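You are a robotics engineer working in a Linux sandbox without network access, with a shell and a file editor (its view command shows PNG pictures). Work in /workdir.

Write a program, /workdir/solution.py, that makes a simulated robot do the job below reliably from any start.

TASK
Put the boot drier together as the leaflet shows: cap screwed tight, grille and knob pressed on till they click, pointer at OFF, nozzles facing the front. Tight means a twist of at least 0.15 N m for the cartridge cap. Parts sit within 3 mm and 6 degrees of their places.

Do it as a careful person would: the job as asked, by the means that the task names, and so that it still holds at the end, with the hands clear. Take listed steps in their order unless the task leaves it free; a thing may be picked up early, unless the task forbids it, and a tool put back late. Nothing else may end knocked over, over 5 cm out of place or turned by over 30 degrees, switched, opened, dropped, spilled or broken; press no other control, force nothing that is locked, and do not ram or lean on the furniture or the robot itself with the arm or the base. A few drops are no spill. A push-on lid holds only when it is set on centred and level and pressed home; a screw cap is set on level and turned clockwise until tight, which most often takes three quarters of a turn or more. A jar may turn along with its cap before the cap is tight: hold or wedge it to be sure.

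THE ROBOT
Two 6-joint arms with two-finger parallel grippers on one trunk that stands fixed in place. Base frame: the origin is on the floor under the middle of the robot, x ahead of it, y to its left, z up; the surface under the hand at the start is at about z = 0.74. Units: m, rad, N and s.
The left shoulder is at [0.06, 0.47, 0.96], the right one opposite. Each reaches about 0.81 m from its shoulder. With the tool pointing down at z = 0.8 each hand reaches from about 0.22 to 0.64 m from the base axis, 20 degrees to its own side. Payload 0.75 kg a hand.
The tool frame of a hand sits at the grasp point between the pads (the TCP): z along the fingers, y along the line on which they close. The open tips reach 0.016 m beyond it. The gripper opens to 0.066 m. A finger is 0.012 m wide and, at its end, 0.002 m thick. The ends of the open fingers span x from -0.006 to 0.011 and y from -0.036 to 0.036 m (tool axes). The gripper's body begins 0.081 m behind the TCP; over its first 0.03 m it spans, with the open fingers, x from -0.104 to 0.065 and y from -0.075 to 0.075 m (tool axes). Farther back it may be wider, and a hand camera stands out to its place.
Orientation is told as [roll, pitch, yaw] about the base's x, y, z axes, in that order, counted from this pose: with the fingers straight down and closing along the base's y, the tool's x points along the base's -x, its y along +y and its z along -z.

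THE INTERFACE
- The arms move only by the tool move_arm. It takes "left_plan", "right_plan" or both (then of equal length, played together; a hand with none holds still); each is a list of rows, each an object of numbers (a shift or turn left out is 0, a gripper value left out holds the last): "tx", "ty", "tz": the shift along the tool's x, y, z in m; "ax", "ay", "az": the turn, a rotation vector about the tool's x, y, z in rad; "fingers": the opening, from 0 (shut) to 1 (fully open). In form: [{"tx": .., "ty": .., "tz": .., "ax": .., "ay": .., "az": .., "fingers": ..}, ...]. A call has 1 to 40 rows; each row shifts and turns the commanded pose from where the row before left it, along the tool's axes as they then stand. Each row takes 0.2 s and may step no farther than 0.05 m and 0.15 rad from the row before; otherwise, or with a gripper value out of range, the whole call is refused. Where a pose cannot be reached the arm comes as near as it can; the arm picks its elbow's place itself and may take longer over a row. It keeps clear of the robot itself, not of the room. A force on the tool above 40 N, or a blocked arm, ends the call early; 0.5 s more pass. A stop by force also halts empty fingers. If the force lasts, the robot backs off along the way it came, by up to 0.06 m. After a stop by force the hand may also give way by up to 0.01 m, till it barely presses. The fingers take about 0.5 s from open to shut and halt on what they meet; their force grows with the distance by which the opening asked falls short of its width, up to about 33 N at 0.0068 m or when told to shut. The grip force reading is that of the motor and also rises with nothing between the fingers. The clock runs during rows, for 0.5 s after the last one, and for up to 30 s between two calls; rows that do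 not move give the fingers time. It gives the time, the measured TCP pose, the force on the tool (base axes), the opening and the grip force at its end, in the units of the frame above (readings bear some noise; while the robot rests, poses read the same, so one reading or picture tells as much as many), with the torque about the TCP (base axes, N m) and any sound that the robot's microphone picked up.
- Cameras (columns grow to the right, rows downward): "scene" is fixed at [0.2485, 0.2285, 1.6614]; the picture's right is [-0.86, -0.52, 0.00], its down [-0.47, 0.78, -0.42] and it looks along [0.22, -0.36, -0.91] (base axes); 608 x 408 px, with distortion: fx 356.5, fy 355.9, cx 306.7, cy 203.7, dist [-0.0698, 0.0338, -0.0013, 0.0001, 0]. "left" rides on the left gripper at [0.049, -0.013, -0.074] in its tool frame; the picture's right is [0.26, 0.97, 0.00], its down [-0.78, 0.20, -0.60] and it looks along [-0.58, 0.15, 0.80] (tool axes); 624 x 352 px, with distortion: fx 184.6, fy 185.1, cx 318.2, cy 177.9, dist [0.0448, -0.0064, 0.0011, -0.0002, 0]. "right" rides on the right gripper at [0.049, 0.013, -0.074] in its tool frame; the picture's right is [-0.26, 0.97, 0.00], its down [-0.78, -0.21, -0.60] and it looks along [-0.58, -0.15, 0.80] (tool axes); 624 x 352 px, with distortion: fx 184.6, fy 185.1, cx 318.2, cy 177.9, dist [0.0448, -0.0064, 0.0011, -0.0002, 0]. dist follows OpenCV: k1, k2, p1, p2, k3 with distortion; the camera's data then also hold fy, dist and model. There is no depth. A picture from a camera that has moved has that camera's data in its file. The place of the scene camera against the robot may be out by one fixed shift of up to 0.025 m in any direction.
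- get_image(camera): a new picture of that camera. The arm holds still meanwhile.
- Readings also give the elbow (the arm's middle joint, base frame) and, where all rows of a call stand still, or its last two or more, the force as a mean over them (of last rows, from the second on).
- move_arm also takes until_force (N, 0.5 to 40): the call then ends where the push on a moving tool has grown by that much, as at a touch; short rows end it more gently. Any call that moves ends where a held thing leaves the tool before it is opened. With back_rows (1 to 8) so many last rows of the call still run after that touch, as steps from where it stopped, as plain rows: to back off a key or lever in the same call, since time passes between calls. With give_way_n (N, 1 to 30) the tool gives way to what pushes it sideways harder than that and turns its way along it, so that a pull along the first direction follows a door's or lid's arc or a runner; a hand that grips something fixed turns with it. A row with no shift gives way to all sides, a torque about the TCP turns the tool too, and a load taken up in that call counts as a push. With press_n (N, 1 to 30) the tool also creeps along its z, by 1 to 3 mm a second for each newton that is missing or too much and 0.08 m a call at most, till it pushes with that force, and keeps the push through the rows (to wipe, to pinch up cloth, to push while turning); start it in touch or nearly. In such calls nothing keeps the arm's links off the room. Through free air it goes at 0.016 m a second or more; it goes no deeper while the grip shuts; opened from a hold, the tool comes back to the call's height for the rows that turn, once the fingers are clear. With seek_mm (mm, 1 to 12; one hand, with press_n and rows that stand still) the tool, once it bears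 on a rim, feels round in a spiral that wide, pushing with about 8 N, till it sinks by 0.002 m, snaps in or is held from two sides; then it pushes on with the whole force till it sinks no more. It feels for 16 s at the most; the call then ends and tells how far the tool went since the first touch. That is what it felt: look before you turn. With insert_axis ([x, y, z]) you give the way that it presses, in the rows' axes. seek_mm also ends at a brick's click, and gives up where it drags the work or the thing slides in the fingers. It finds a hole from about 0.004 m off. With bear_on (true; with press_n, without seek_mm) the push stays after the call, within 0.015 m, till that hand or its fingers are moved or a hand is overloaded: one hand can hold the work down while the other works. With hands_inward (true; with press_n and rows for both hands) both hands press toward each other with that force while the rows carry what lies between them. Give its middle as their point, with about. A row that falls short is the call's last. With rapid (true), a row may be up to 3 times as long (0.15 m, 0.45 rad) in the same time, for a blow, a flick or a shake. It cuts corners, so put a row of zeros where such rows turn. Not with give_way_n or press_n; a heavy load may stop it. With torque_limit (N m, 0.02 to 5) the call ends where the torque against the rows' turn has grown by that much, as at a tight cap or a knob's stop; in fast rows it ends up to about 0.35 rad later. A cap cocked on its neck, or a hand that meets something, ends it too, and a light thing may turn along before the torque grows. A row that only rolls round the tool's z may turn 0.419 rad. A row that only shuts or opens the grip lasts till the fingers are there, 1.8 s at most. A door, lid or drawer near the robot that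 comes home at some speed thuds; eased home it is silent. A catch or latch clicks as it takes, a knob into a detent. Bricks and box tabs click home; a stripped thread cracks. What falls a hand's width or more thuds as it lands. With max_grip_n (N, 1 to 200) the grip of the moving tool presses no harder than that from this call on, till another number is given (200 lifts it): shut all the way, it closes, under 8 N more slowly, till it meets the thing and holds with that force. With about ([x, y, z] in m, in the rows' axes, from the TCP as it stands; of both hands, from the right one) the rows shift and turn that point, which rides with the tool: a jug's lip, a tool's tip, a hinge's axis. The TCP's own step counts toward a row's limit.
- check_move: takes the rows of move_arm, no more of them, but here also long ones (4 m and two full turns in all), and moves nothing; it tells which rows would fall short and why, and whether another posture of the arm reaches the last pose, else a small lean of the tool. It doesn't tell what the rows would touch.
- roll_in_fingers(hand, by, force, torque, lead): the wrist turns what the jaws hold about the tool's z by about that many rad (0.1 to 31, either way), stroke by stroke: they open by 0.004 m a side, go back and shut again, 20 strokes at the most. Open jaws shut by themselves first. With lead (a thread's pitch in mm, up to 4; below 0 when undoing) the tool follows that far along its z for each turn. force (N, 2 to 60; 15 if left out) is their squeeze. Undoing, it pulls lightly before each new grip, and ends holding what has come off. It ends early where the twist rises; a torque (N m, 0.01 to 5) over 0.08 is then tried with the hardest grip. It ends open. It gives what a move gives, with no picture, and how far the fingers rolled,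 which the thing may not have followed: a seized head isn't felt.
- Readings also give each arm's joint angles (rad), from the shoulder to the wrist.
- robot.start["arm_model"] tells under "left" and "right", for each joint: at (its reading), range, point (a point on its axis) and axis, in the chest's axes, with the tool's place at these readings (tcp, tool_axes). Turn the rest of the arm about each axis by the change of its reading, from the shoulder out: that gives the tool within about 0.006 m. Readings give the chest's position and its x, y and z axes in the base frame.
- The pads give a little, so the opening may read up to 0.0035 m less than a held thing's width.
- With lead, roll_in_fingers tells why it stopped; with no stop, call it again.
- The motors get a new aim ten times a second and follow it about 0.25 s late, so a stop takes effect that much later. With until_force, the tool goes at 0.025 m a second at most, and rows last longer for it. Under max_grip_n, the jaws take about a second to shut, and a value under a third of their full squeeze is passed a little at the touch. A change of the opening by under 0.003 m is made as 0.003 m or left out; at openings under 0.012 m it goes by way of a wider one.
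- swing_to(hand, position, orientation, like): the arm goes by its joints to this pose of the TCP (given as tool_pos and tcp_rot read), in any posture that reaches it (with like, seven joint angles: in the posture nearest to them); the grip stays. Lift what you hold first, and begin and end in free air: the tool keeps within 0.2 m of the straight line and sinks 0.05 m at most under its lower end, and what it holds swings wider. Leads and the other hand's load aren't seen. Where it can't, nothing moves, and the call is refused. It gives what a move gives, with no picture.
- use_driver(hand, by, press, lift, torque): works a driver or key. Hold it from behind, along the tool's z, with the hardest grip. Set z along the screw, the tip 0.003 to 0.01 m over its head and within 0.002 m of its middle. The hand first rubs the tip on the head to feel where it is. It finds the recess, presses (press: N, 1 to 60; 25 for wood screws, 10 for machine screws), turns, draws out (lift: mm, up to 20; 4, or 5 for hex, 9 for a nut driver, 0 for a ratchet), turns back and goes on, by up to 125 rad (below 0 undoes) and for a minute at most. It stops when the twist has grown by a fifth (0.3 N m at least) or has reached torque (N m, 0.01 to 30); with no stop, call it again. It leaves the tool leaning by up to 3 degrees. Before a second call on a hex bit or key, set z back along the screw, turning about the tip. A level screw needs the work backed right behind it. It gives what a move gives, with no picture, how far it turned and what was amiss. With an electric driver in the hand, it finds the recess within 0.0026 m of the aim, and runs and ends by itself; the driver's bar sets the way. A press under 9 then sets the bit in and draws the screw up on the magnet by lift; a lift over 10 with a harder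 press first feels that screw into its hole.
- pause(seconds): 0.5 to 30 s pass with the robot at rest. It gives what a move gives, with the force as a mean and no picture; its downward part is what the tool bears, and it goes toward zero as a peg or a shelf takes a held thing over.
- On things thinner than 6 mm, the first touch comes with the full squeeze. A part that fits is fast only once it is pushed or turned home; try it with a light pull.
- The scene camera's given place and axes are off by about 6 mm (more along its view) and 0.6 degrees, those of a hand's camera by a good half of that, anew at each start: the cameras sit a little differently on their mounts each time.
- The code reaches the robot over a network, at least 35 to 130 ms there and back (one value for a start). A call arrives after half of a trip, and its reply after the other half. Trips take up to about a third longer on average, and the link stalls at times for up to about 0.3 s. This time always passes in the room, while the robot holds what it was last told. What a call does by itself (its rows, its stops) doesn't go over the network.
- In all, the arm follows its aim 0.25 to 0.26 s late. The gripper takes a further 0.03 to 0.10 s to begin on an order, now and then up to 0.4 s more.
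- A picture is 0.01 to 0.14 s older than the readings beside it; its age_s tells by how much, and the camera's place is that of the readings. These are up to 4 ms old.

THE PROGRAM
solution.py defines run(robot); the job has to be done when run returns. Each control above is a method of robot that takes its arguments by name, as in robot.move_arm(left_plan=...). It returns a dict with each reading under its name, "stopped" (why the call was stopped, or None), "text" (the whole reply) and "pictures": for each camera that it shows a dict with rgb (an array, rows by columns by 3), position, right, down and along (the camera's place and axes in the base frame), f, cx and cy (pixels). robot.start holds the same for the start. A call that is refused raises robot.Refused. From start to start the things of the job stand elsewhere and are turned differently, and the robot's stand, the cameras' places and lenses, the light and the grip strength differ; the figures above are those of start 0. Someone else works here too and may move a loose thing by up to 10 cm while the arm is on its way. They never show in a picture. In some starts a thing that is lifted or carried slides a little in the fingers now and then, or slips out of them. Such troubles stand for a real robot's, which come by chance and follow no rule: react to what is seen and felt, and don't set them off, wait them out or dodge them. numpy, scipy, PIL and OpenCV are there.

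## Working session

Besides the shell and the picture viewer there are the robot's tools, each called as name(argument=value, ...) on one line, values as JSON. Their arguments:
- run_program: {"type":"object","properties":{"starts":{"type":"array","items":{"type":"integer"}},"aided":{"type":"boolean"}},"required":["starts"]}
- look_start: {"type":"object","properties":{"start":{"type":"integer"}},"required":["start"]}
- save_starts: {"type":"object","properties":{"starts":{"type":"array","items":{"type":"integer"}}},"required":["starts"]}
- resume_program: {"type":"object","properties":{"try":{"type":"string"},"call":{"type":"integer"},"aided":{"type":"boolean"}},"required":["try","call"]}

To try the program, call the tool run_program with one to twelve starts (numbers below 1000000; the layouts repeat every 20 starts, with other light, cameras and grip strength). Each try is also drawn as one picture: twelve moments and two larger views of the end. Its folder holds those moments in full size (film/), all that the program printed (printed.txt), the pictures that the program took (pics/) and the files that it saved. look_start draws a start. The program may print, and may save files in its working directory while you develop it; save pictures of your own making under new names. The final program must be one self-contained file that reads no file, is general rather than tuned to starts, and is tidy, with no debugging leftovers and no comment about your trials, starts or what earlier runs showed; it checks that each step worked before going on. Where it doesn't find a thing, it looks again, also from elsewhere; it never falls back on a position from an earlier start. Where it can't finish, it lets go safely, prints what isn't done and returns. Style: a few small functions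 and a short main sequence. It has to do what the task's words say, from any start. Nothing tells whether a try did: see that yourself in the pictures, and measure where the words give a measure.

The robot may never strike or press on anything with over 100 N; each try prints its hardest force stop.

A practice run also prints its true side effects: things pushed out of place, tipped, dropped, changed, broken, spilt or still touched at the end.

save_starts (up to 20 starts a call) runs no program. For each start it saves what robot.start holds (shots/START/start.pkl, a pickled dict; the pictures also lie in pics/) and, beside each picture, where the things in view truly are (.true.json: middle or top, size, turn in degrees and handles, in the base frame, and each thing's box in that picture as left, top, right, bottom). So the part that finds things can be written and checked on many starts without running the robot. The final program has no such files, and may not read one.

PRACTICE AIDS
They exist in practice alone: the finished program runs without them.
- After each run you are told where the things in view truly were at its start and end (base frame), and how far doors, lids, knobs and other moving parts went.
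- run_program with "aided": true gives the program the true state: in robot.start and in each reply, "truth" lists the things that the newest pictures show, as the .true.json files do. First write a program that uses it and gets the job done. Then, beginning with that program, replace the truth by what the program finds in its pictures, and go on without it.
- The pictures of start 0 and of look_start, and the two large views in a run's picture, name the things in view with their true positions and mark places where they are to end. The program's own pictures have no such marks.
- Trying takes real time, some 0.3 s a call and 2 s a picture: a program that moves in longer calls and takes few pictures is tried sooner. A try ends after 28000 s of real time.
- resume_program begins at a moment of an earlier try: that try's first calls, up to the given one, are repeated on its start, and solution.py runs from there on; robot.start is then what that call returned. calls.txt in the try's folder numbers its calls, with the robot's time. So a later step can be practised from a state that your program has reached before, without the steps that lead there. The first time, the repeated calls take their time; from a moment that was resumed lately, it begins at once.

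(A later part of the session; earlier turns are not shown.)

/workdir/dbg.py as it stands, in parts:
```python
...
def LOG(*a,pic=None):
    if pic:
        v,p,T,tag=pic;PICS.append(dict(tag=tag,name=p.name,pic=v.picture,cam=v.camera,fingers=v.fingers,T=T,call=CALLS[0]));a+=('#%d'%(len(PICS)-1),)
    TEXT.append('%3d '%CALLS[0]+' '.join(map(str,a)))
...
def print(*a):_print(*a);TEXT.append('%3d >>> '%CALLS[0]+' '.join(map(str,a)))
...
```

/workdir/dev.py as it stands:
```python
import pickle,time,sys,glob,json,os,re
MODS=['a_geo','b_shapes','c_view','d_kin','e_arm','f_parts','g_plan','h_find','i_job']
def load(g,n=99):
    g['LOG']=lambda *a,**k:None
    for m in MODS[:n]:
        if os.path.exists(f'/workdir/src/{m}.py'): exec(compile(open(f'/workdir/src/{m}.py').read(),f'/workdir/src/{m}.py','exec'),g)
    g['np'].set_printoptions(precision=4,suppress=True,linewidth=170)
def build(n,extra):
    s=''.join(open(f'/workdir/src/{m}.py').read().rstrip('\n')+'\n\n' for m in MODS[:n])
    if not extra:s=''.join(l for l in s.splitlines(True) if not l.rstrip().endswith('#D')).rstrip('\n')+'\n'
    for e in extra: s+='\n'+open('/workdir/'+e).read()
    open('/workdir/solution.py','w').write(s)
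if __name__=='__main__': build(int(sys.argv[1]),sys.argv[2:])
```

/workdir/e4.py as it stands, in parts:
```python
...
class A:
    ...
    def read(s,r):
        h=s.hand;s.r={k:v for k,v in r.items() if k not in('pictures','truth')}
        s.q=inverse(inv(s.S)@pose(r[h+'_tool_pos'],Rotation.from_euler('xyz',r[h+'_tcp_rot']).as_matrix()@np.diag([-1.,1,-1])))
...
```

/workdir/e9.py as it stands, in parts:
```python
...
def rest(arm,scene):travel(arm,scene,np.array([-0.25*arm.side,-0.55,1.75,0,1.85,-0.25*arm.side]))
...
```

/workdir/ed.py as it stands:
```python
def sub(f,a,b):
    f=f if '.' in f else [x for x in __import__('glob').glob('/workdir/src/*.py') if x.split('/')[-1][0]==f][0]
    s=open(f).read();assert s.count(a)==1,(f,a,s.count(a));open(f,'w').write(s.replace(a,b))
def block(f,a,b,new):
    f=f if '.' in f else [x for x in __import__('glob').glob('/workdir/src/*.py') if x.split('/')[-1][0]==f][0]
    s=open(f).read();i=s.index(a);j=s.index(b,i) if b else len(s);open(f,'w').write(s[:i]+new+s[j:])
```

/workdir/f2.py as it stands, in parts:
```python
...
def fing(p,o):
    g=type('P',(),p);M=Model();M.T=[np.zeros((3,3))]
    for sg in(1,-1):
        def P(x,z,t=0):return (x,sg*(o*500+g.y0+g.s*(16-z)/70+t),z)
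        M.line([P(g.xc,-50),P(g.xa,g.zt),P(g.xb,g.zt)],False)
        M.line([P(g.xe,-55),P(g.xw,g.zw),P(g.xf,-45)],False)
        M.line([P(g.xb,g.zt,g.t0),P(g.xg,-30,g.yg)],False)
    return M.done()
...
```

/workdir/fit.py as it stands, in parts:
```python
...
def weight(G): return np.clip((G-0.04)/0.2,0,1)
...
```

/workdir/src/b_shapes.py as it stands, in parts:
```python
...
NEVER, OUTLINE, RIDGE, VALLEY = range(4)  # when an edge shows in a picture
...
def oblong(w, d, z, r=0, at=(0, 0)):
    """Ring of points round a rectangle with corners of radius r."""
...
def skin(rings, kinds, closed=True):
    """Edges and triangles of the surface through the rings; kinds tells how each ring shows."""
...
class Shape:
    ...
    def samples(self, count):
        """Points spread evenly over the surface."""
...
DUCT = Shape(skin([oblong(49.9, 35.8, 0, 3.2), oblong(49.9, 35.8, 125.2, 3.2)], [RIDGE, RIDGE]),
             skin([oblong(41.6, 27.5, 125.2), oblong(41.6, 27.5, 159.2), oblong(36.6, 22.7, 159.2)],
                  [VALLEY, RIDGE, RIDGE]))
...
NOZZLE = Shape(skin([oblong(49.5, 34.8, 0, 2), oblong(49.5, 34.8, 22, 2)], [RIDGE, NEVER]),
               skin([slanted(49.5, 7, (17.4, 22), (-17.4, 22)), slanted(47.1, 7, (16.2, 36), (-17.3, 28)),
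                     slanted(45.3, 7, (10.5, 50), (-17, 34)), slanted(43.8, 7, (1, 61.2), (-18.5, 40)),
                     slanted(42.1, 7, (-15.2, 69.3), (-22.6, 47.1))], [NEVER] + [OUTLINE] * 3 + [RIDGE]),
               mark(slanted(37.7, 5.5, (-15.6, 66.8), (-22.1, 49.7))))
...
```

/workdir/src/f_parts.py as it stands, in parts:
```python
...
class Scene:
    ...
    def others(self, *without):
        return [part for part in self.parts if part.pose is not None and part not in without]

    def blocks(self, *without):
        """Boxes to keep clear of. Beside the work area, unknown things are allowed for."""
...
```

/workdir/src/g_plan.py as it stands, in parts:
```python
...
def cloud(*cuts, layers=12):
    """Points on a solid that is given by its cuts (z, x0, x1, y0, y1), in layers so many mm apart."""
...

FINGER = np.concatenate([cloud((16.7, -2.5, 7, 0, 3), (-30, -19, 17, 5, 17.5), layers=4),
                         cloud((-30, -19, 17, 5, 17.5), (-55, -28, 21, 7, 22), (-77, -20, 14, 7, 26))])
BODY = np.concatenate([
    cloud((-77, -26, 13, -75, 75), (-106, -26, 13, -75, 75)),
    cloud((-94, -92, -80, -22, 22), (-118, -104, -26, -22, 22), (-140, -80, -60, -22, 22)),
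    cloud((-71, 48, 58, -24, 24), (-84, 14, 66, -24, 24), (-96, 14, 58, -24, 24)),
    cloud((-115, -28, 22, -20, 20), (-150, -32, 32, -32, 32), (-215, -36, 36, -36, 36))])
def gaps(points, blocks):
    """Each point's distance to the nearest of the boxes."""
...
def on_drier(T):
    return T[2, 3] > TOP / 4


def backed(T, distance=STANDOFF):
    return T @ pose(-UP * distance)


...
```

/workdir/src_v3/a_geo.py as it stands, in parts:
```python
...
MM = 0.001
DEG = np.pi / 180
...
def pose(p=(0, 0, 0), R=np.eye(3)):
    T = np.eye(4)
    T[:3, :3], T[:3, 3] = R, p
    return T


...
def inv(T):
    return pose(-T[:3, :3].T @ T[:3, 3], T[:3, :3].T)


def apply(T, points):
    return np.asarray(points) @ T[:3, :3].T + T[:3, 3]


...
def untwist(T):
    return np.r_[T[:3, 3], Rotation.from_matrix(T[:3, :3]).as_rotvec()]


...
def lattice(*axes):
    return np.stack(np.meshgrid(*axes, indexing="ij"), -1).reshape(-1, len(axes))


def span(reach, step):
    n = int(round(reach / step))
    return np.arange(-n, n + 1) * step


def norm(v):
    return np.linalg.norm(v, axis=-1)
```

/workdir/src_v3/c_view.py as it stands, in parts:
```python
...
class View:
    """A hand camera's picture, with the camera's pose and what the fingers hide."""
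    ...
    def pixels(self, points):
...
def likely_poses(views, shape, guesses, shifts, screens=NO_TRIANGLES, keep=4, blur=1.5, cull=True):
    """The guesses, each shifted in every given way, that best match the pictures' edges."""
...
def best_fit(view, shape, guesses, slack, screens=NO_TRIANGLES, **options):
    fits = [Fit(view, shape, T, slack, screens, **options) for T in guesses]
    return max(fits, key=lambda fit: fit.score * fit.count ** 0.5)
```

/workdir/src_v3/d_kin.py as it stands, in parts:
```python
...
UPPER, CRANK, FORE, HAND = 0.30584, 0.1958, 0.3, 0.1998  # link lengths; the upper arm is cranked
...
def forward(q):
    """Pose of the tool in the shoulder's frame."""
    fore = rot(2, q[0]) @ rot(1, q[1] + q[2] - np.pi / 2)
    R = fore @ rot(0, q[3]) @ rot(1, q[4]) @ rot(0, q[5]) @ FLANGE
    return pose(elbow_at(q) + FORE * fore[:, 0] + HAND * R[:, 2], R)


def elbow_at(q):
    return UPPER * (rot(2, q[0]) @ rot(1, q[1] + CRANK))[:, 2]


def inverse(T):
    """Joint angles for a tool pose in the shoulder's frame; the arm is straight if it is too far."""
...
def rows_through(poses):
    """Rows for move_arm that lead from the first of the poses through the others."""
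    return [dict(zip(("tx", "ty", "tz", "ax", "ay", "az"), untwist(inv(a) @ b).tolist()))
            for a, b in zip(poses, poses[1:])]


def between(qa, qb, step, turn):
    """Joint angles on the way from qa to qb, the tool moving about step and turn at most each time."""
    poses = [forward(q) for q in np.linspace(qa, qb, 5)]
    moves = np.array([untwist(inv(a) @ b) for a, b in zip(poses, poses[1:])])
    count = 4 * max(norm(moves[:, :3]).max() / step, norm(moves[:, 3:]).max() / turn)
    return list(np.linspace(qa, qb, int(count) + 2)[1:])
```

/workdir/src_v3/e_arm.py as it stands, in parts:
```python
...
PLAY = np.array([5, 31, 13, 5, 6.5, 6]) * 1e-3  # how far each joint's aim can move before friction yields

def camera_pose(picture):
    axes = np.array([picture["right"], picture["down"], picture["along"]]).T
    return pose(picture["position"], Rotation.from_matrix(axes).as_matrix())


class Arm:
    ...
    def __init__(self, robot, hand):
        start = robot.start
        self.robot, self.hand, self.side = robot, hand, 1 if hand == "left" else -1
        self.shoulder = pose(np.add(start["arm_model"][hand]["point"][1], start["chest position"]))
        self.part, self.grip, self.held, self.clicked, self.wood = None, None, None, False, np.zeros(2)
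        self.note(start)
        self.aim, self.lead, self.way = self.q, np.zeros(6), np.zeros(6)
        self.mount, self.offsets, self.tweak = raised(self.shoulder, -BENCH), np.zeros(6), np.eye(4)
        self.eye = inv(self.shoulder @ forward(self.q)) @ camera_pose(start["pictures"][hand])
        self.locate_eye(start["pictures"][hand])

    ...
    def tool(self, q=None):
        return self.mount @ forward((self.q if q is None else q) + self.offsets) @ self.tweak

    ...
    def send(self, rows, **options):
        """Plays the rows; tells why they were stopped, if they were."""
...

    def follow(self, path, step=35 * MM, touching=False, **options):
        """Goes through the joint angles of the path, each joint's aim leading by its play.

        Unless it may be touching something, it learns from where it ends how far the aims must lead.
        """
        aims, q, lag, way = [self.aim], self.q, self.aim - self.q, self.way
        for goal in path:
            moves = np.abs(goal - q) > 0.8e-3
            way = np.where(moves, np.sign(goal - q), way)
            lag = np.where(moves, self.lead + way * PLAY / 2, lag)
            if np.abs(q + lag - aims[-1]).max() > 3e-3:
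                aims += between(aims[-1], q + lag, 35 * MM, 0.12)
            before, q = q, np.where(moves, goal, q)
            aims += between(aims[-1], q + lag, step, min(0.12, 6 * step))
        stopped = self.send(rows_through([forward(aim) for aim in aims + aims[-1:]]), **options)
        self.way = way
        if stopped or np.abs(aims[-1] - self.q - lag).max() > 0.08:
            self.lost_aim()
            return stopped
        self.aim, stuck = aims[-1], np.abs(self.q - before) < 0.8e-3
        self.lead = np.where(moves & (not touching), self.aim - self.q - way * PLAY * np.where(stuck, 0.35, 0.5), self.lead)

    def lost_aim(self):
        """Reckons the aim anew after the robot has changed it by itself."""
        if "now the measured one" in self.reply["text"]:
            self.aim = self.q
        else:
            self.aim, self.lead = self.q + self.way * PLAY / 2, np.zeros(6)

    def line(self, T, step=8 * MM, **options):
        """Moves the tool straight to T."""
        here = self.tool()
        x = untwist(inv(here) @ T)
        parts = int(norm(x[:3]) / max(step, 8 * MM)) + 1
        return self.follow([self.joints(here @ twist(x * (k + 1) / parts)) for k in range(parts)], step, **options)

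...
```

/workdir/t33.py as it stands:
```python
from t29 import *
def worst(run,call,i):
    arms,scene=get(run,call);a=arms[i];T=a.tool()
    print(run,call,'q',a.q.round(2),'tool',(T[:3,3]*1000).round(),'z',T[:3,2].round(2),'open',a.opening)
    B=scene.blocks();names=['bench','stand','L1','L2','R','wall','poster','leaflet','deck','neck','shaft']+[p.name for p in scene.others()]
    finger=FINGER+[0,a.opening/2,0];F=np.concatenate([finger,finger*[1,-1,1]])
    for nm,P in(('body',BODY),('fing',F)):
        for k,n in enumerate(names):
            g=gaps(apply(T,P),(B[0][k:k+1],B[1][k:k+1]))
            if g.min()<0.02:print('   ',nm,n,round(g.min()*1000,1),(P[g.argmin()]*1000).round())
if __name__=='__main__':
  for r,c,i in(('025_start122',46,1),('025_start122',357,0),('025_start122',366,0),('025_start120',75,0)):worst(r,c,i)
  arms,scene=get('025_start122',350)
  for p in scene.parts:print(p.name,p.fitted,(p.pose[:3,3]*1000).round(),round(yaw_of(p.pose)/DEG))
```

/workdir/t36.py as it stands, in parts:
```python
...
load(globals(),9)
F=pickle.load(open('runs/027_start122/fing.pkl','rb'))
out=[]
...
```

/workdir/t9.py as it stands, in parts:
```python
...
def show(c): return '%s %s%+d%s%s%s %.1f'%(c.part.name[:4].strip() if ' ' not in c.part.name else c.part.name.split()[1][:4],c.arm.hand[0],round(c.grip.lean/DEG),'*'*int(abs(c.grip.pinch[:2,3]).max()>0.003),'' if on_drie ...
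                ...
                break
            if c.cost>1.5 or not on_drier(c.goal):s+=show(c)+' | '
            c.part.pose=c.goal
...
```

View /workdir/v/a.png

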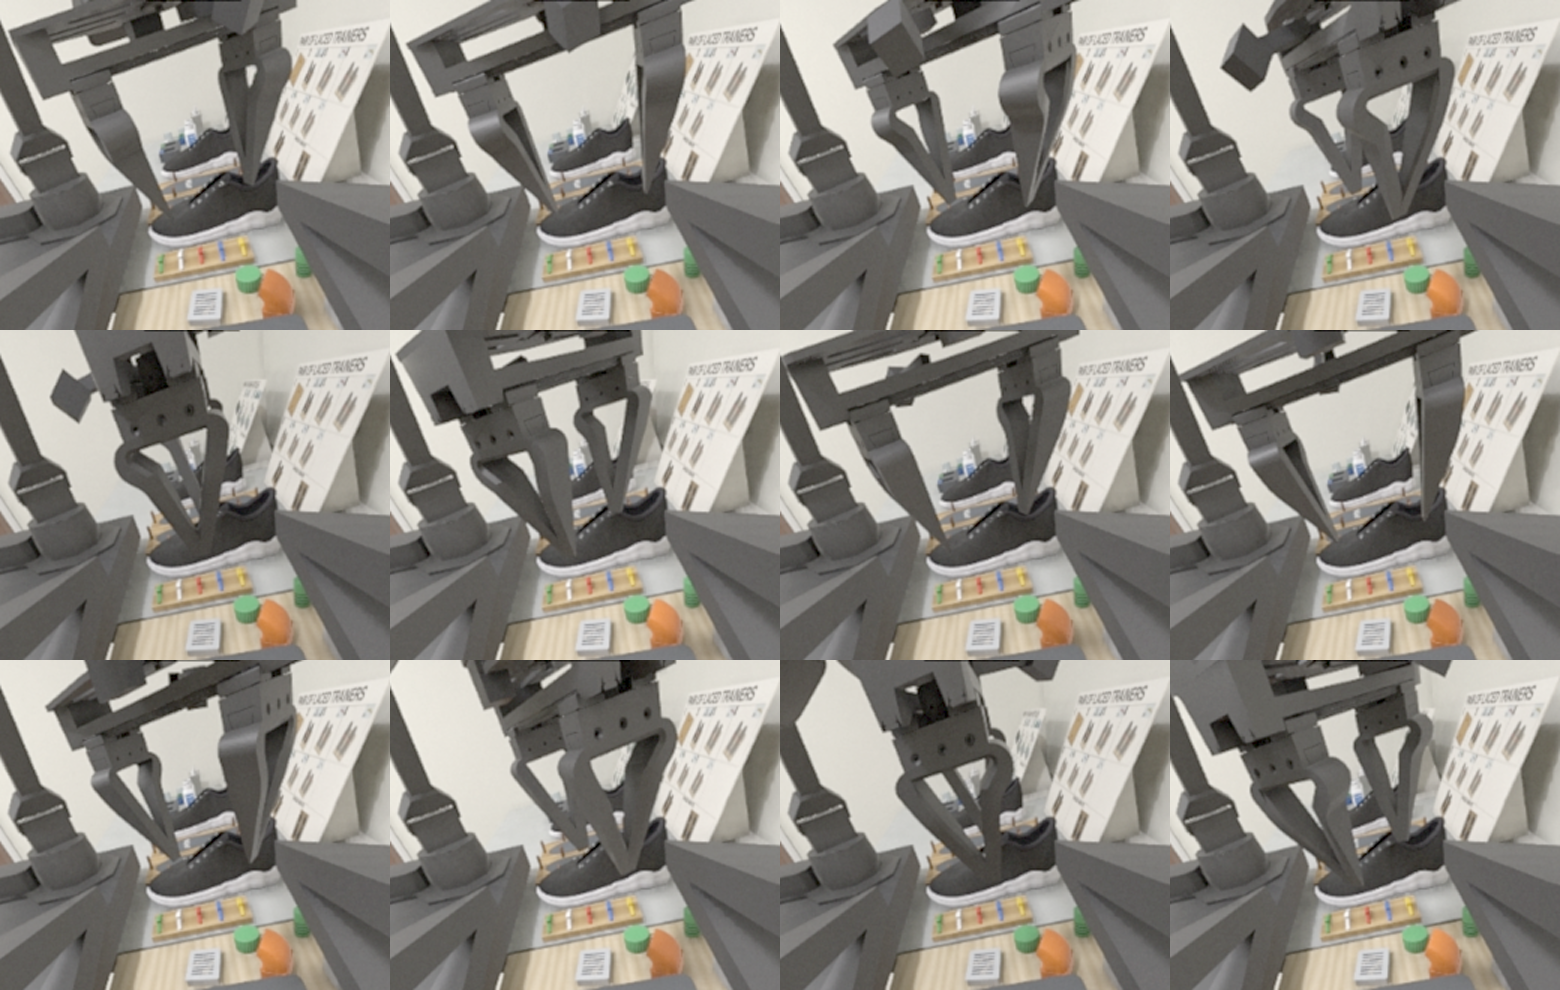

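```bash
cd /workdir && cat > t38.py <<'EOF'
from dev import *
load(globals(),9)
F=pickle.load(open('runs/027_start122/fing.pkl','rb'))
def solid(cuts,half):
    return Shape(*[skin([oblong(x1-x0,y1-y0,z,at=((x0+x1)/2,s*(half+(y0+y1)/2))) for z,x0,x1,y0,y1 in cuts[::-1]],[RIDGE]*len(cuts)) for s in(1,-1)])
CUTS=[(16.7,-2.5,7,0,3),(-30,-19,17,5,17.5),(-55,-28,21,7,22),(-77,-20,14,7,26)]
views=[View({**p,'rgb':255*(np.asarray(p['rgb'])/255.)**0.6},C) for p,T,C,op,q in F];op=F[0][3]
sh=solid(CUTS[:2],op/MM/2)
def draw(corr,cuts,idx,name='v/a.png',sc=3):
    out=[]
    S=solid(cuts,op/MM/2)
    for k in idx:
        v=views[k];T=corr[k];c=v.pixels(apply(T,[0,0,-0.035]))
        x0=int(np.clip(c[0]-85,0,624-170));y0=10;im=np.asarray(F[k][0]['rgb'])[y0:y0+160,x0:x0+170]
        im=cv2.resize((255*(im/255.)**0.55).astype(np.uint8),None,fx=sc,fy=sc,interpolation=cv2.INTER_CUBIC)
        for a,b in zip(S.a,S.b):
            p=[((v.pixels(apply(T,x))-[x0,y0]+0.5)*sc*16).astype(int) for x in(a,b)];cv2.line(im,tuple(p[0]),tuple(p[1]),(255,255,0),1,cv2.LINE_AA,4)
        out.append(im)
    cv2.imwrite(name,np.vstack([np.hstack(out[i:i+3]) for i in range(0,len(out),3)])[...,::-1])
if __name__=='__main__':
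    res=[]
    for v,(p,T,C,o,q) in zip(views,F):
        g=likely_poses([v],sh,[T],lattice(*[span(0.024,0.002)]*3),blur=1.0,keep=2)
        f=best_fit(v,sh,g,[0.01]*3+[0.04]*3);res.append(f.pose);print('%.2f'%f.score,f.count,(f.pose[:3,3]-T[:3,3])*1000,untwist(f.pose@inv(T))[3:]/DEG)
    pickle.dump(res,open('/tmp/corr.pkl','wb'))
    draw(res,CUTS,[0,2,4,6,8,10])
EOF
python3 t38.py
```

```text
0.43 160 [-4.7224 -3.8881  0.1841] [-0.6974 -1.3132  0.0975]
0.59 164 [-5.0797 -7.5959  4.1685] [ 0.9809 -0.3978  1.2937]
0.47 181 [-5.3334 -9.3756  3.9885] [-0.0008 -0.9159  0.414 ]
0.43 204 [ -5.3784 -18.4392   7.3762] [ 0.0248 -0.0604  0.3694]
0.53 176 [-8.6619 17.0144 22.8768] [0.7975 0.9702 1.2625]
0.38 196 [ -4.9845 -17.5924   7.0154] [-1.0429 -0.895   2.3122]
0.43 164 [-5.6495 -6.3961  3.404 ] [-0.5075 -1.5452  1.5221]
0.57 159 [-5.4699 -7.1484  5.6836] [ 0.9753 -0.96    1.2558]
0.45 179 [-4.9855 -8.8371  4.0443] [ 1.1677 -0.4603  0.5789]
0.40 185 [-9.3184 19.671  24.74  ] [ 1.6079 -0.6166 -0.1161]
0.48 183 [-10.2198   6.2617  25.4309] [ 0.5022 -1.4533  0.774 ]
0.46 182 [-4.5104 -4.9802  2.507 ] [ 0.1801 -2.7715  0.8349]
```

View /workdir/v/a.png

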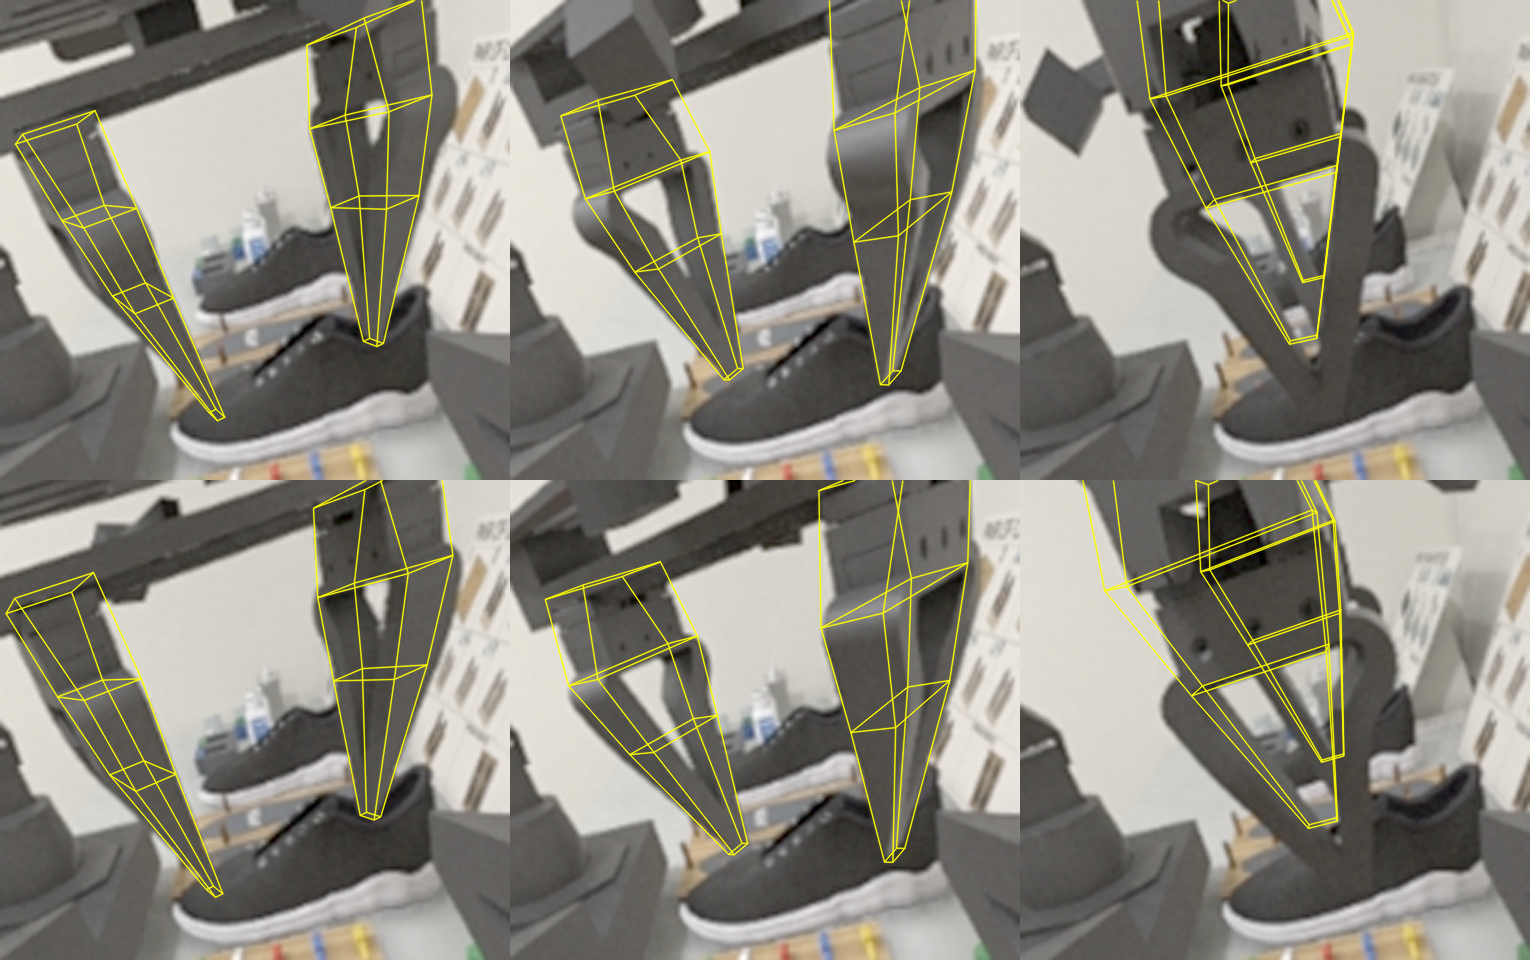

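```bash
cd /workdir && cat > t39.py <<'EOF'
from t38 import *
res=pickle.load(open('/tmp/corr.pkl','rb'))
good=[1,2,6,7,8]
d=np.mean([res[k][:3,3]-F[k][1][:3,3] for k in good],0);r=np.mean([untwist(res[k]@inv(F[k][1]))[3:] for k in good],0)
corr=[pose(F[k][1][:3,3]+d,Rotation.from_rotvec(r).as_matrix()@F[k][1][:3,:3]) for k in range(12)]
if __name__=='__main__':
  for s in(1,-1):
    for z in range(-10,-80,-6):
        P=lattice(np.arange(-40,41),np.arange(-5,45),[z]).astype(float);Q=P.copy();Q[:,1]=s*(Q[:,1]+op/MM/2);keep=np.ones(len(P),bool)
        for k in range(12):
            g=np.asarray(F[k][0]['rgb']).astype(np.float32).mean(2);uv=views[k].pixels(apply(corr[k],Q*MM)).astype(np.float32)
            keep&=cv2.remap(g,uv[None],None,cv2.INTER_LINEAR)[0]<120
        K=P[keep]
        if len(K):print(s,z,'x',K[:,0].min(),K[:,0].max(),'y',K[:,1].min(),K[:,1].max(),' y max by x:',[int(K[np.abs(K[:,0]-x)<=2,1].max()) if (np.abs(K[:,0]-x)<=2).any() else None for x in range(-25,31,5)])
  draw(corr,[(16.7,-2.5,7,0,3),(-30,-19,17,5,20),(-40,-23,25,6,23),(-54,-28,27,7,24),(-60,-22,16,7,26),(-77,-20,14,7,26)],[0,2,4,6,8,10])
EOF
python3 t39.py
```

```text
1 -10 x -20.0 19.0 y -5.0 20.0  y max by x: [None, -3, 10, 16, 19, 20, 18, 16, 12, -2, None, None]
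1 -16 x -26.0 17.0 y -2.0 21.0  y max by x: [0, 11, 15, 15, 15, 21, 21, 19, 16, None, None, None]
1 -22 x -21.0 17.0 y -5.0 18.0  y max by x: [None, 14, 18, 18, 17, 3, 13, 18, 18, None, None, None]
1 -28 x -23.0 19.0 y 0.0 21.0  y max by x: [11, 20, 21, 21, 15, 0, 11, 21, 21, 16, None, None]
1 -34 x -26.0 20.0 y 4.0 23.0  y max by x: [18, 23, 23, 22, None, None, None, 23, 23, 22, None, None]
1 -40 x -27.0 25.0 y 4.0 25.0  y max by x: [23, 24, 24, 21, None, None, None, 22, 25, 24, 22, None]
1 -46 x -25.0 27.0 y 5.0 25.0  y max by x: [24, 25, 24, None, None, None, None, None, 22, 25, 25, None]
1 -52 x -25.0 26.0 y 6.0 27.0  y max by x: [25, 25, 23, None, None, 27, 27, None, 21, 25, 25, None]
1 -58 x -18.0 22.0 y 5.0 28.0  y max by x: [None, 21, 26, 26, 27, 27, 27, 28, 28, 26, None, None]
1 -64 x -18.0 20.0 y 5.0 28.0  y max by x: [None, 14, 26, 26, 27, 27, 27, 28, 27, 25, None, None]
1 -70 x -17.0 19.0 y 5.0 28.0  y max by x: [None, None, 26, 26, 27, 27, 28, 28, 26, 25, None, None]
1 -76 x -16.0 40.0 y -5.0 41.0  y max by x: [None, None, 40, 40, 40, 41, 41, 41, 41, 32, None, None]
-1 -10 x -19.0 19.0 y -5.0 20.0  y max by x: [None, -1, 11, 17, 18, 20, 19, 16, 13, -3, None, None]
-1 -16 x -18.0 24.0 y -3.0 21.0  y max by x: [None, -3, 16, 19, 21, 21, 20, 16, 16, 13, 8, None]
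-1 -22 x -19.0 25.0 y -5.0 19.0  y max by x: [None, -4, 18, 19, 15, 18, 16, 19, 19, 14, -4, None]
-1 -28 x -20.0 21.0 y 1.0 22.0  y max by x: [None, 20, 21, 22, None, 1, 16, 22, 21, 19, None, None]
-1 -34 x -22.0 24.0 y 4.0 24.0  y max by x: [None, 23, 24, 22, None, None, 7, 23, 24, 23, 14, None]
-1 -40 x -25.0 28.0 y 5.0 25.0  y max by x: [23, 25, 25, 11, None, None, None, 24, 25, 25, 23, 17]
-1 -46 x -25.0 26.0 y 5.0 26.0  y max by x: [26, 26, 24, None, None, None, None, None, 24, 26, 25, None]
-1 -52 x -26.0 25.0 y 7.0 27.0  y max by x: [26, 27, 22, None, None, None, None, None, 16, 26, 26, None]
-1 -58 x -22.0 19.0 y 5.0 29.0  y max by x: [None, 26, 27, 29, 28, 28, 28, 27, 27, 26, None, None]
-1 -64 x -20.0 18.0 y 6.0 29.0  y max by x: [None, 25, 27, 29, 28, 28, 28, 27, 27, 14, None, None]
-1 -70 x -19.0 17.0 y 6.0 28.0  y max by x: [None, 24, 26, 28, 28, 28, 28, 27, 26, None, None, None]
-1 -76 x -20.0 16.0 y -5.0 41.0  y max by x: [None, 41, 41, 41, 41, 41, 41, 41, 41, None, None, None]
```

View /workdir/v/a.png

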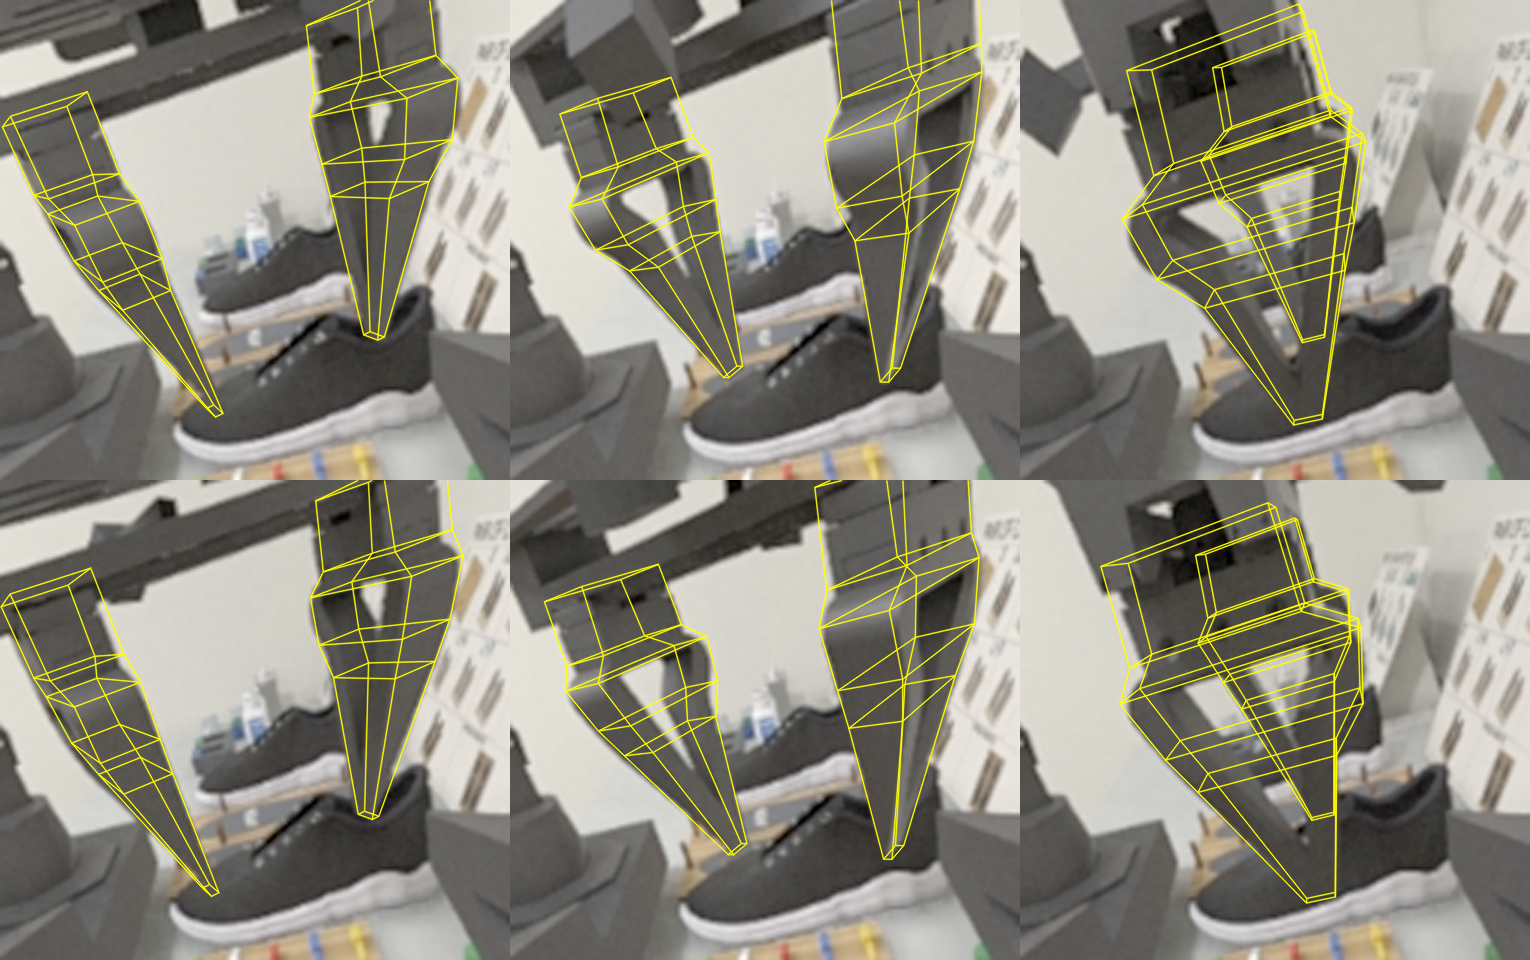

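```bash
cd /workdir && cat > t40.py <<'EOF'
from dev import *
load(globals(),9)
def sagA(q):return np.zeros(6)
def sagB(q):
    return np.array([0,0.075*elbow_at(q)[:2]@[np.cos(q[0]),np.sin(q[0])]+0.008,0.005,0,0,0])
def sagC(q):
    return np.array([0,0.024*np.sin(q[1]+CRANK)+0.008,0.005,0,0,0])
def sagD(q):
    return np.array([0,0.024*np.sin(q[1]+CRANK),0,0,0,0])
for name,sag,cart in(('joint',sagA,0),('joint+sag',sagB,0),('cart',sagA,1),('cart+sag',sagB,1),('cart+sagC',sagC,1),('cart+sagD',sagD,1)):
    E=[];R=[]
    for f in('moves0.pkl','moves1.pkl'):
        M=pickle.load(open(f,'rb'))
        for hand in('left','right'):
            D=[m for m in M if m[0]==hand]
            for m0,m1 in zip(D,D[1:]):
                A0,Q0,W0=m0[1],m0[2],np.sign(m0[2]-m0[3]);A1,Q1,W1=m1[1],m1[2],np.sign(m1[2]-m1[3])
                if (np.abs(Q0-m0[3])<0.02)[:3].any() or (np.abs(Q1-m1[3])<0.02)[:3].any():continue
                a0=Q0+W0*PLAY/2-sag(Q0)
                a1=inverse(forward(a0)@inv(forward(A0))@forward(A1)) if cart else A1+a0-A0
                P=a1-W1*PLAY/2+sag(Q1)
                E.append(norm(forward(P)[:3,3]-forward(Q1)[:3,3]));R.append(abs(A0[1]+0.55)<1e-6)
    E=np.array(E)*1000;R=np.array(R)
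    print('%-10s'%name,'from rest: mean %.1f max %.1f'%(E[R].mean(),E[R].max()),' others: mean %.1f max %.1f'%(E[~R].mean(),E[~R].max()),R.sum(),len(R))
EOF
python3 t40.py
```

```text
joint      from rest: mean 9.8 max 17.2  others: mean 3.4 max 7.5 28 126
joint+sag  from rest: mean 8.8 max 17.7  others: mean 3.8 max 8.7 28 126
cart       from rest: mean 7.3 max 12.4  others: mean 3.5 max 7.5 28 126
cart+sag   from rest: mean 2.9 max 5.9  others: mean 3.0 max 7.2 28 126
cart+sagC  from rest: mean 3.2 max 6.4  others: mean 3.1 max 7.2 28 126
cart+sagD  from rest: mean 3.4 max 7.5  others: mean 3.6 max 7.8 28 126
```

```bash
cd /workdir && grep -H -B4 -A3 "held thing left\|not in the fingers" runs/0*/log.txt | grep -E "left the tool|shut|not in|find" | cut -c1-170; grep -l SLID runs/02[0345]*/log.txt | wc -l; grep -c SLID runs/02[345]*/log.txt | tr '\n' ' ' | sed 's/runs.//g; s/.log.txt//g'
```

```text
runs/019_start78/log.txt-303    shut 4.4 of 5.0
runs/019_start78/log.txt:305       [move_arm] stopped in row 5 (left hand): the held thing left the tool; the commanded pose is now the measured one
runs/019_start78/log.txt:305 >>> Trying again: the brace is not in the fingers
runs/019_start78/log.txt-310   find brace 0.70 [  13.5 -154.2    0.3  177.4]
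runs/020_start69/log.txt:184       [move_arm] stopped in row 21 (left hand): the held thing left the tool; the commanded pose is now the measured one
runs/020_start71/log.txt-169    shut 48.6 of 50.0
runs/020_start71/log.txt:171       [move_arm] stopped in row 11 (right hand): the held thing left the tool; the commanded pose is now the measured one
runs/020_start71/log.txt:171 >>> Trying again: the drip catcher is not in the fingers
runs/020_start71/log.txt-175   find drip catcher 0.67 [208.3  -9.7  -0.3 154.7]
runs/024_start112/log.txt-297    shut 4.2 of 5.0
runs/024_start112/log.txt:299       [move_arm] stopped in row 5 (left hand): the held thing left the tool; the commanded pose is now the measured one
runs/024_start112/log.txt:299 >>> Trying again: the brace is not in the fingers
runs/024_start112/log.txt-304   find brace 0.62 [  40.6 -151.     0.5    2.2]
runs/025_start120/log.txt-243    shut 48.9 of 50.0
runs/025_start120/log.txt:245       [move_arm] stopped in row 12 (right hand): the held thing left the tool; the commanded pose is now the measured one
runs/025_start120/log.txt:245 >>> Trying again: the drip catcher is not in the fingers
runs/025_start120/log.txt-249   find drip catcher 0.27 [135.7 174.2  -0.3 173.4]
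runs/025_start120/log.txt-251   find drip catcher 0.26 [ 144.4 -198.9   -0.2 -179.1]
runs/025_start120/log.txt-254   find drip catcher 0.46 [-229.8  187.7   -0.1 -127.6]
runs/025_start127/log.txt-291    shut 35.2 of 36.0
runs/025_start127/log.txt:293       [move_arm] stopped in row 10 (right hand): the held thing left the tool; the commanded pose is now the measured one
runs/025_start127/log.txt:293 >>> Trying again: the air duct is not in the fingers
runs/025_start127/log.txt-299   find air duct 0.67 [211.7 106.7   0.9 137.7]
21
023_start80:2 023_start82:0 023_start84:0 023_start86:1 023_start89:3 023_start93:3 023_start94:5 023_start95:0 023_start96:0 023_start97:0 024_start101:1 024_start103:1 024_start107:3 024_start108:1 024_start110:0 024_start111:1 024_start112:1 024_start114:2 024_start115:1 024_start118:1 024_start119:0 025_start120:0 025_start121:1 025_start122:0 025_start124:0 025_start125:1 025_start126:0 025_start127:2 025_start129:3 025_start130:0 025_start134:0 
```

```bash
cd /workdir && cat > e16.py <<'EOF'
from ed import *
# aim tracking
sub('e','''def camera_pose(picture):''','''def upheld(q):
    """The aim that holds the arm at q against its own weight."""
    return q - [0, 0.024 * np.sin(q[1] + CRANK) + 0.008, 0.005, 0, 0, 0]


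def camera_pose(picture):''')
sub('e','self.aim, self.lead, self.way = self.q, np.zeros(6), np.zeros(6)','self.aim, self.way = self.q, np.zeros(6)')
block('e','    def follow(','    def line(','''    def follow(self, path, step=35 * MM, touching=False, **options):
        """Goes through the joint angles of the path, each joint's aim leading by its play.

        Unless it may be touching something, it reckons the aims anew from where the joints come to rest.
        """
        aims, q, lead = [self.aim], self.q, self.aim - upheld(self.q)
        for goal in path:
            moves = np.abs(goal - q) > 0.8e-3
            self.way = np.where(moves, np.sign(goal - q), self.way)
            lead = np.where(moves, self.way * PLAY / 2, lead)
            if np.abs(upheld(q) + lead - aims[-1]).max() > 3e-3:
                aims += between(aims[-1], upheld(q) + lead, 35 * MM, 0.12)
            before, q = q, np.where(moves, goal, q)
            aims += between(aims[-1], upheld(q) + lead, step, min(0.12, 6 * step))
        stopped = self.send(rows_through([forward(aim) for aim in aims + aims[-1:]]), **options)
        LOG('      arrive', (self.tool()[:3, 3] - self.tool(q)[:3, 3]) * 1000) if step > 0.02 else 0  #D
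        if stopped or np.abs(q - self.q).max() > 0.08:
            self.lost_aim()
            return stopped
        share = np.where(np.abs(self.q - before) < 0.8e-3, 0.35, 0.5)  # less for a joint that stuck
        self.aim = np.where(moves & (not touching), upheld(self.q) + self.way * PLAY * share, aims[-1])

    def lost_aim(self):
        """Reckons the aim anew after the robot has changed it by itself."""
        self.aim = self.q if "now the measured one" in self.reply["text"] else upheld(self.q) + self.way * PLAY / 2

''')
block('g','FINGER =','BODY =','''FINGER = np.concatenate([cloud((16.7, -2.5, 7, 0, 3), (-28, -19, 22, 4.5, 21), layers=4),
                         cloud((-28, -19, 22, 4.5, 21), (-42, -24, 27, 5.5, 25), (-53, -27, 27, 7, 26),
                               (-77, -20, 17, 7, 28))])
''')
EOF
python3 e16.py && python3 - <<'EOF'
import sys;sys.argv=['x']
from t33 import *
for r,c,i in(('025_start122',46,1),('025_start120',75,0)):worst(r,c,i)
from scipy.spatial import ConvexHull
import scipy;print(scipy.__version__)
for nm,S in(('noz',NOZZLE),('duct',DUCT)):
    P=S.triangles.reshape(-1,3);h=ConvexHull(P);c=S.samples(2000).mean(0);print(nm,c*1000)
    seen=[]
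    for e in h.equations:
        d=-(e[:3]@c+e[3]);foot=c+e[:3]*d
        if (h.equations[:,:3]@foot+h.equations[:,3]).max()<2e-4 and not any(e[:3]@s>0.9995 for s in seen):seen.append(e[:3]);print('  ',e[:3].round(3),round(d*1000,1))
EOF
(python3 t9.py 0 1 2 3 4 5 6 7 8 9 > o1.txt 2>&1 &) ; python3 t9.py 10 11 12 13 14 15 16 17 18 19 > o2.txt 2>&1; sleep 30; cat o1.txt o2.txt
```

```text
025_start122 46 q [ 0.81  1.12  0.72  0.1   0.93 -0.24] tool [-38. 141.  37.] z [-0.33  0.21 -0.92] open 0.0491
    body deck 19.7 [ 58.  24. -71.]
    fing bench 18.5 [ 7. 28. 17.]
    fing deck 1.2 [ 24.  48. -35.]
    fing filter 0.2 [ 7. 25. 17.]
025_start120 75 q [-0.85  0.91  1.2   0.34  1.33  0.59] tool [-180.  -21.   24.] z [-0.37  0.01 -0.93] open 0.0657
    body deck 17.1 [-92. -22. -94.]
    body neck 16.5 [-80. -22. -94.]
    fing bench 7.0 [ -2. -36.  17.]
    fing deck 2.7 [-27. -49. -53.]
    fing shoe nozzle 2.2 [ 24.  56. -35.]
1.16.1
noz [-0.0231 -1.914  27.4447]
   [0.997 0.    0.083] 24.2
   [-0.996 -0.019  0.09 ] 24.4
   [-0.    -0.994 -0.11 ] 18.4
   [-0.     0.996  0.085] 18.8
   [ 0.  0. -1.] 27.4
duct [-0.0208  0.0287 80.3406]
   [-1. -0. -0.] 24.9
   [-0.  1.  0.] 17.9
   [0. 0. 1.] 78.9
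   [-0. -1. -0.] 17.9
   [1. 0. 0.] 25.0
   [ 0.  0. -1.] 80.3
 0 gril l-15 VIA-200,-120 2.1 | cap l-15 VIA-280,120 0.4 | brac r+22* 2.9 | nozz r-8 VIA240,100 0.7 |  38s
 1 (no cartridge) filt l+0* 9.5 | nozz l-8 VIA60,-140 1.6 | brac l-8* VIA-280,40 2.8 |  34s
 2 filt l+15* 4.1 | brac r+0* VIA200,120 2.9 |  24s
 3 filt l-22* 1.6 | duct l-28 VIA-280,120 1.2 | brac r+22* 2.0 |  26s
 4 nozz r+8 VIA280,20 0.4 |  25s
 5 brac l+22 1.5 |  8s
 6 gril l-15* 1.7 | cap l-15 VIA-280,120 0.6 | brac l+0* VIA-280,120 3.1 |  17s
 7 gril l+0 VIA-160,-160 0.4 | duct l+35 1.7 | nozz l-15 VIA-280,-140 3.7 | nozz l-35 1.7 |  22s
 8 filt l-15* 1.5 | brac r+8* VIA280,-80 4.1 |  13s
 9 duct l+42 1.9 | nozz r+22 VIA280,-20 2.4 | nozz r-35 1.7 |  21s
10 brac l+0* VIA-280,0 2.6 | nozz l-8 2.2 | nozz r-22 2.7 |  46s
11 duct l+15 VIA-280,40 1.9 |  43s
12 filt l+0* 2.2 | brac l+0* VIA-280,-40 2.8 |  10s
13  7s
14 filt l-22* 1.9 | brac r-8* VIA280,0 2.8 | nozz l+0 VIA-240,20 0.6 | nozz r+22 3.4 |  59s
15 gril l-8* VIA-140,-140 3.7 | nozz l+0 VIA-220,-120 2.7 | nozz l-35 1.6 |  39s
16 brac r+8* VIA280,0 2.8 |  13s
17 gril l+35* 1.6 | cap l-8 VIA-280,-20 0.2 | brac r-22* 1.7 | nozz r-28 3.9 |  34s
18 brac l+0* VIA-220,-60 3.0 | nozz r+15 2.9 |  44s
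19 gril l+28* 1.8 | cart l-28 3.6 | brac r-8 VIA160,-180 2.2 | brac r-35* 1.9 |  16s
```

```bash
cd /workdir && python3 - <<'EOF'
s=open('t9.py').read()
s=s.replace("if __name__=='__main__':","""def culprit(c,sc):
    a=c.arm;B=sc.blocks(c.part);names=['bench','stand','L1','L2','R','wall','poster','leaflet','deck','neck','shaft']+[p.name for p in sc.others(c.part)];out=[]
    for tag,T,op in(('take',c.part.pose@c.grip.pose,c.grip.open),('leave',c.goal@c.grip.pose,c.grip.width+0.008)):
        finger=FINGER+[0,op/2,0];F=np.concatenate([finger,finger*[1,-1,1]])
        for nm,P,lim in(('body',BODY,0.012),('fing',F,0.004)):
            for k,n in enumerate(names):
                g=min(gaps(apply(backed(T,x),P),(B[0][k:k+1],B[1][k:k+1])).min() for x in(0,0.0175,0.035))
                if g<lim and not(tag=='leave' and nm=='fing') and n!='bench':out.append('%s-%s-%s %.1f'%(tag,nm,n,g*1000))
    return ' ['+', '.join(out)+']' if out else ''
if __name__=='__main__':""")
s=s.replace("if c.cost>1.5 or not on_drier(c.goal):s+=show(c)+' | '","if c.cost>1.5 or not on_drier(c.goal) or culprit(c,sc):s+=show(c)+culprit(c,sc)+' | '")
open('t9.py','w').write(s)
EOF
(python3 t9.py 0 1 2 3 4 5 6 7 8 9 > o1.txt 2>&1 &) ; python3 t9.py 10 11 12 13 14 15 16 17 18 19 > o2.txt 2>&1; sleep 10; cat o1.txt o2.txt
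```

```text
 0 gril l-15 VIA-200,-120 2.1 [take-fing-shoe nozzle 1.1] | cap l-15 VIA-280,120 0.4 | brac r+22* 2.9 | nozz r-8 VIA240,100 0.7 [take-fing-deck 1.9] |  41s
 1 (no cartridge) filt l+0* 9.5 [take-fing-L1 -2.3] | nozz l-8 VIA60,-140 1.6 | brac l-8* VIA-280,40 2.8 |  34s
 2 filt l+15* 4.1 [take-body-air duct 8.8] | catc r-15* 0.7 [take-fing-shoe nozzle 3.6] | brac r+0* VIA200,120 2.9 | nozz l-8 0.6 [take-fing-deck 3.8] |  26s
 3 filt l-22* 1.6 | duct l-28 VIA-280,120 1.2 | brac r+22* 2.0 |  26s
 4 nozz r+8 VIA280,20 0.4 |  25s
 5 gril l+15* 1.1 [take-fing-shoe nozzle 2.6] | brac l+22 1.5 |  8s
 6 gril l-15* 1.7 [take-fing-deck 0.8] | cap l-15 VIA-280,120 0.6 | brac l+0* VIA-280,120 3.1 |  19s
 7 gril l+0 VIA-160,-160 0.4 | duct l+35 1.7 | nozz l-15 VIA-280,-140 3.7 [take-fing-deck 3.7] | nozz l-35 1.7 |  23s
 8 filt l-15* 1.5 | brac r+8* VIA280,-80 4.1 |  15s
 9 duct l+42 1.9 | nozz r+22 VIA280,-20 2.4 | nozz r-35 1.7 |  25s
10 brac l+0* VIA-280,0 2.6 | nozz l-8 2.2 [take-fing-deck 1.8] | nozz r-22 2.7 |  49s
11 duct l+15 VIA-280,40 1.9 |  44s
12 filt l+0* 2.2 [take-fing-cartridge 1.3] | brac l+0* VIA-280,-40 2.8 |  10s
13  7s
14 filt l-22* 1.9 | brac r-8* VIA280,0 2.8 | nozz l+0 VIA-240,20 0.6 | nozz r+22 3.4 |  60s
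15 gril l-8* VIA-140,-140 3.7 [take-fing-shoe nozzle 0.7] | gril r+15 0.6 [take-fing-deck 2.0] | cap l+0 0.7 [take-fing-shoe nozzle 1.6] | nozz l+0 VIA-220,-120 2.7 [take-fing-deck 3.4] | nozz l-35 1.6 |  41s
16 brac r+8* VIA280,0 2.8 | nozz l-15 0.9 [take-fing-deck 3.6] |  15s
17 gril l+35* 1.6 | cap l-8 VIA-280,-20 0.2 | catc r-8* 1.2 [take-fing-R 1.1] | brac r-22* 1.7 | nozz r-28 3.9 |  37s
18 brac l+0* VIA-220,-60 3.0 | nozz r+15 2.9 [take-fing-deck 0.9] |  42s
19 gril l+28* 1.8 | cart l-28 3.6 [take-fing-deck 1.6] | brac r-8 VIA160,-180 2.2 | brac r-35* 1.9 |  15s
```

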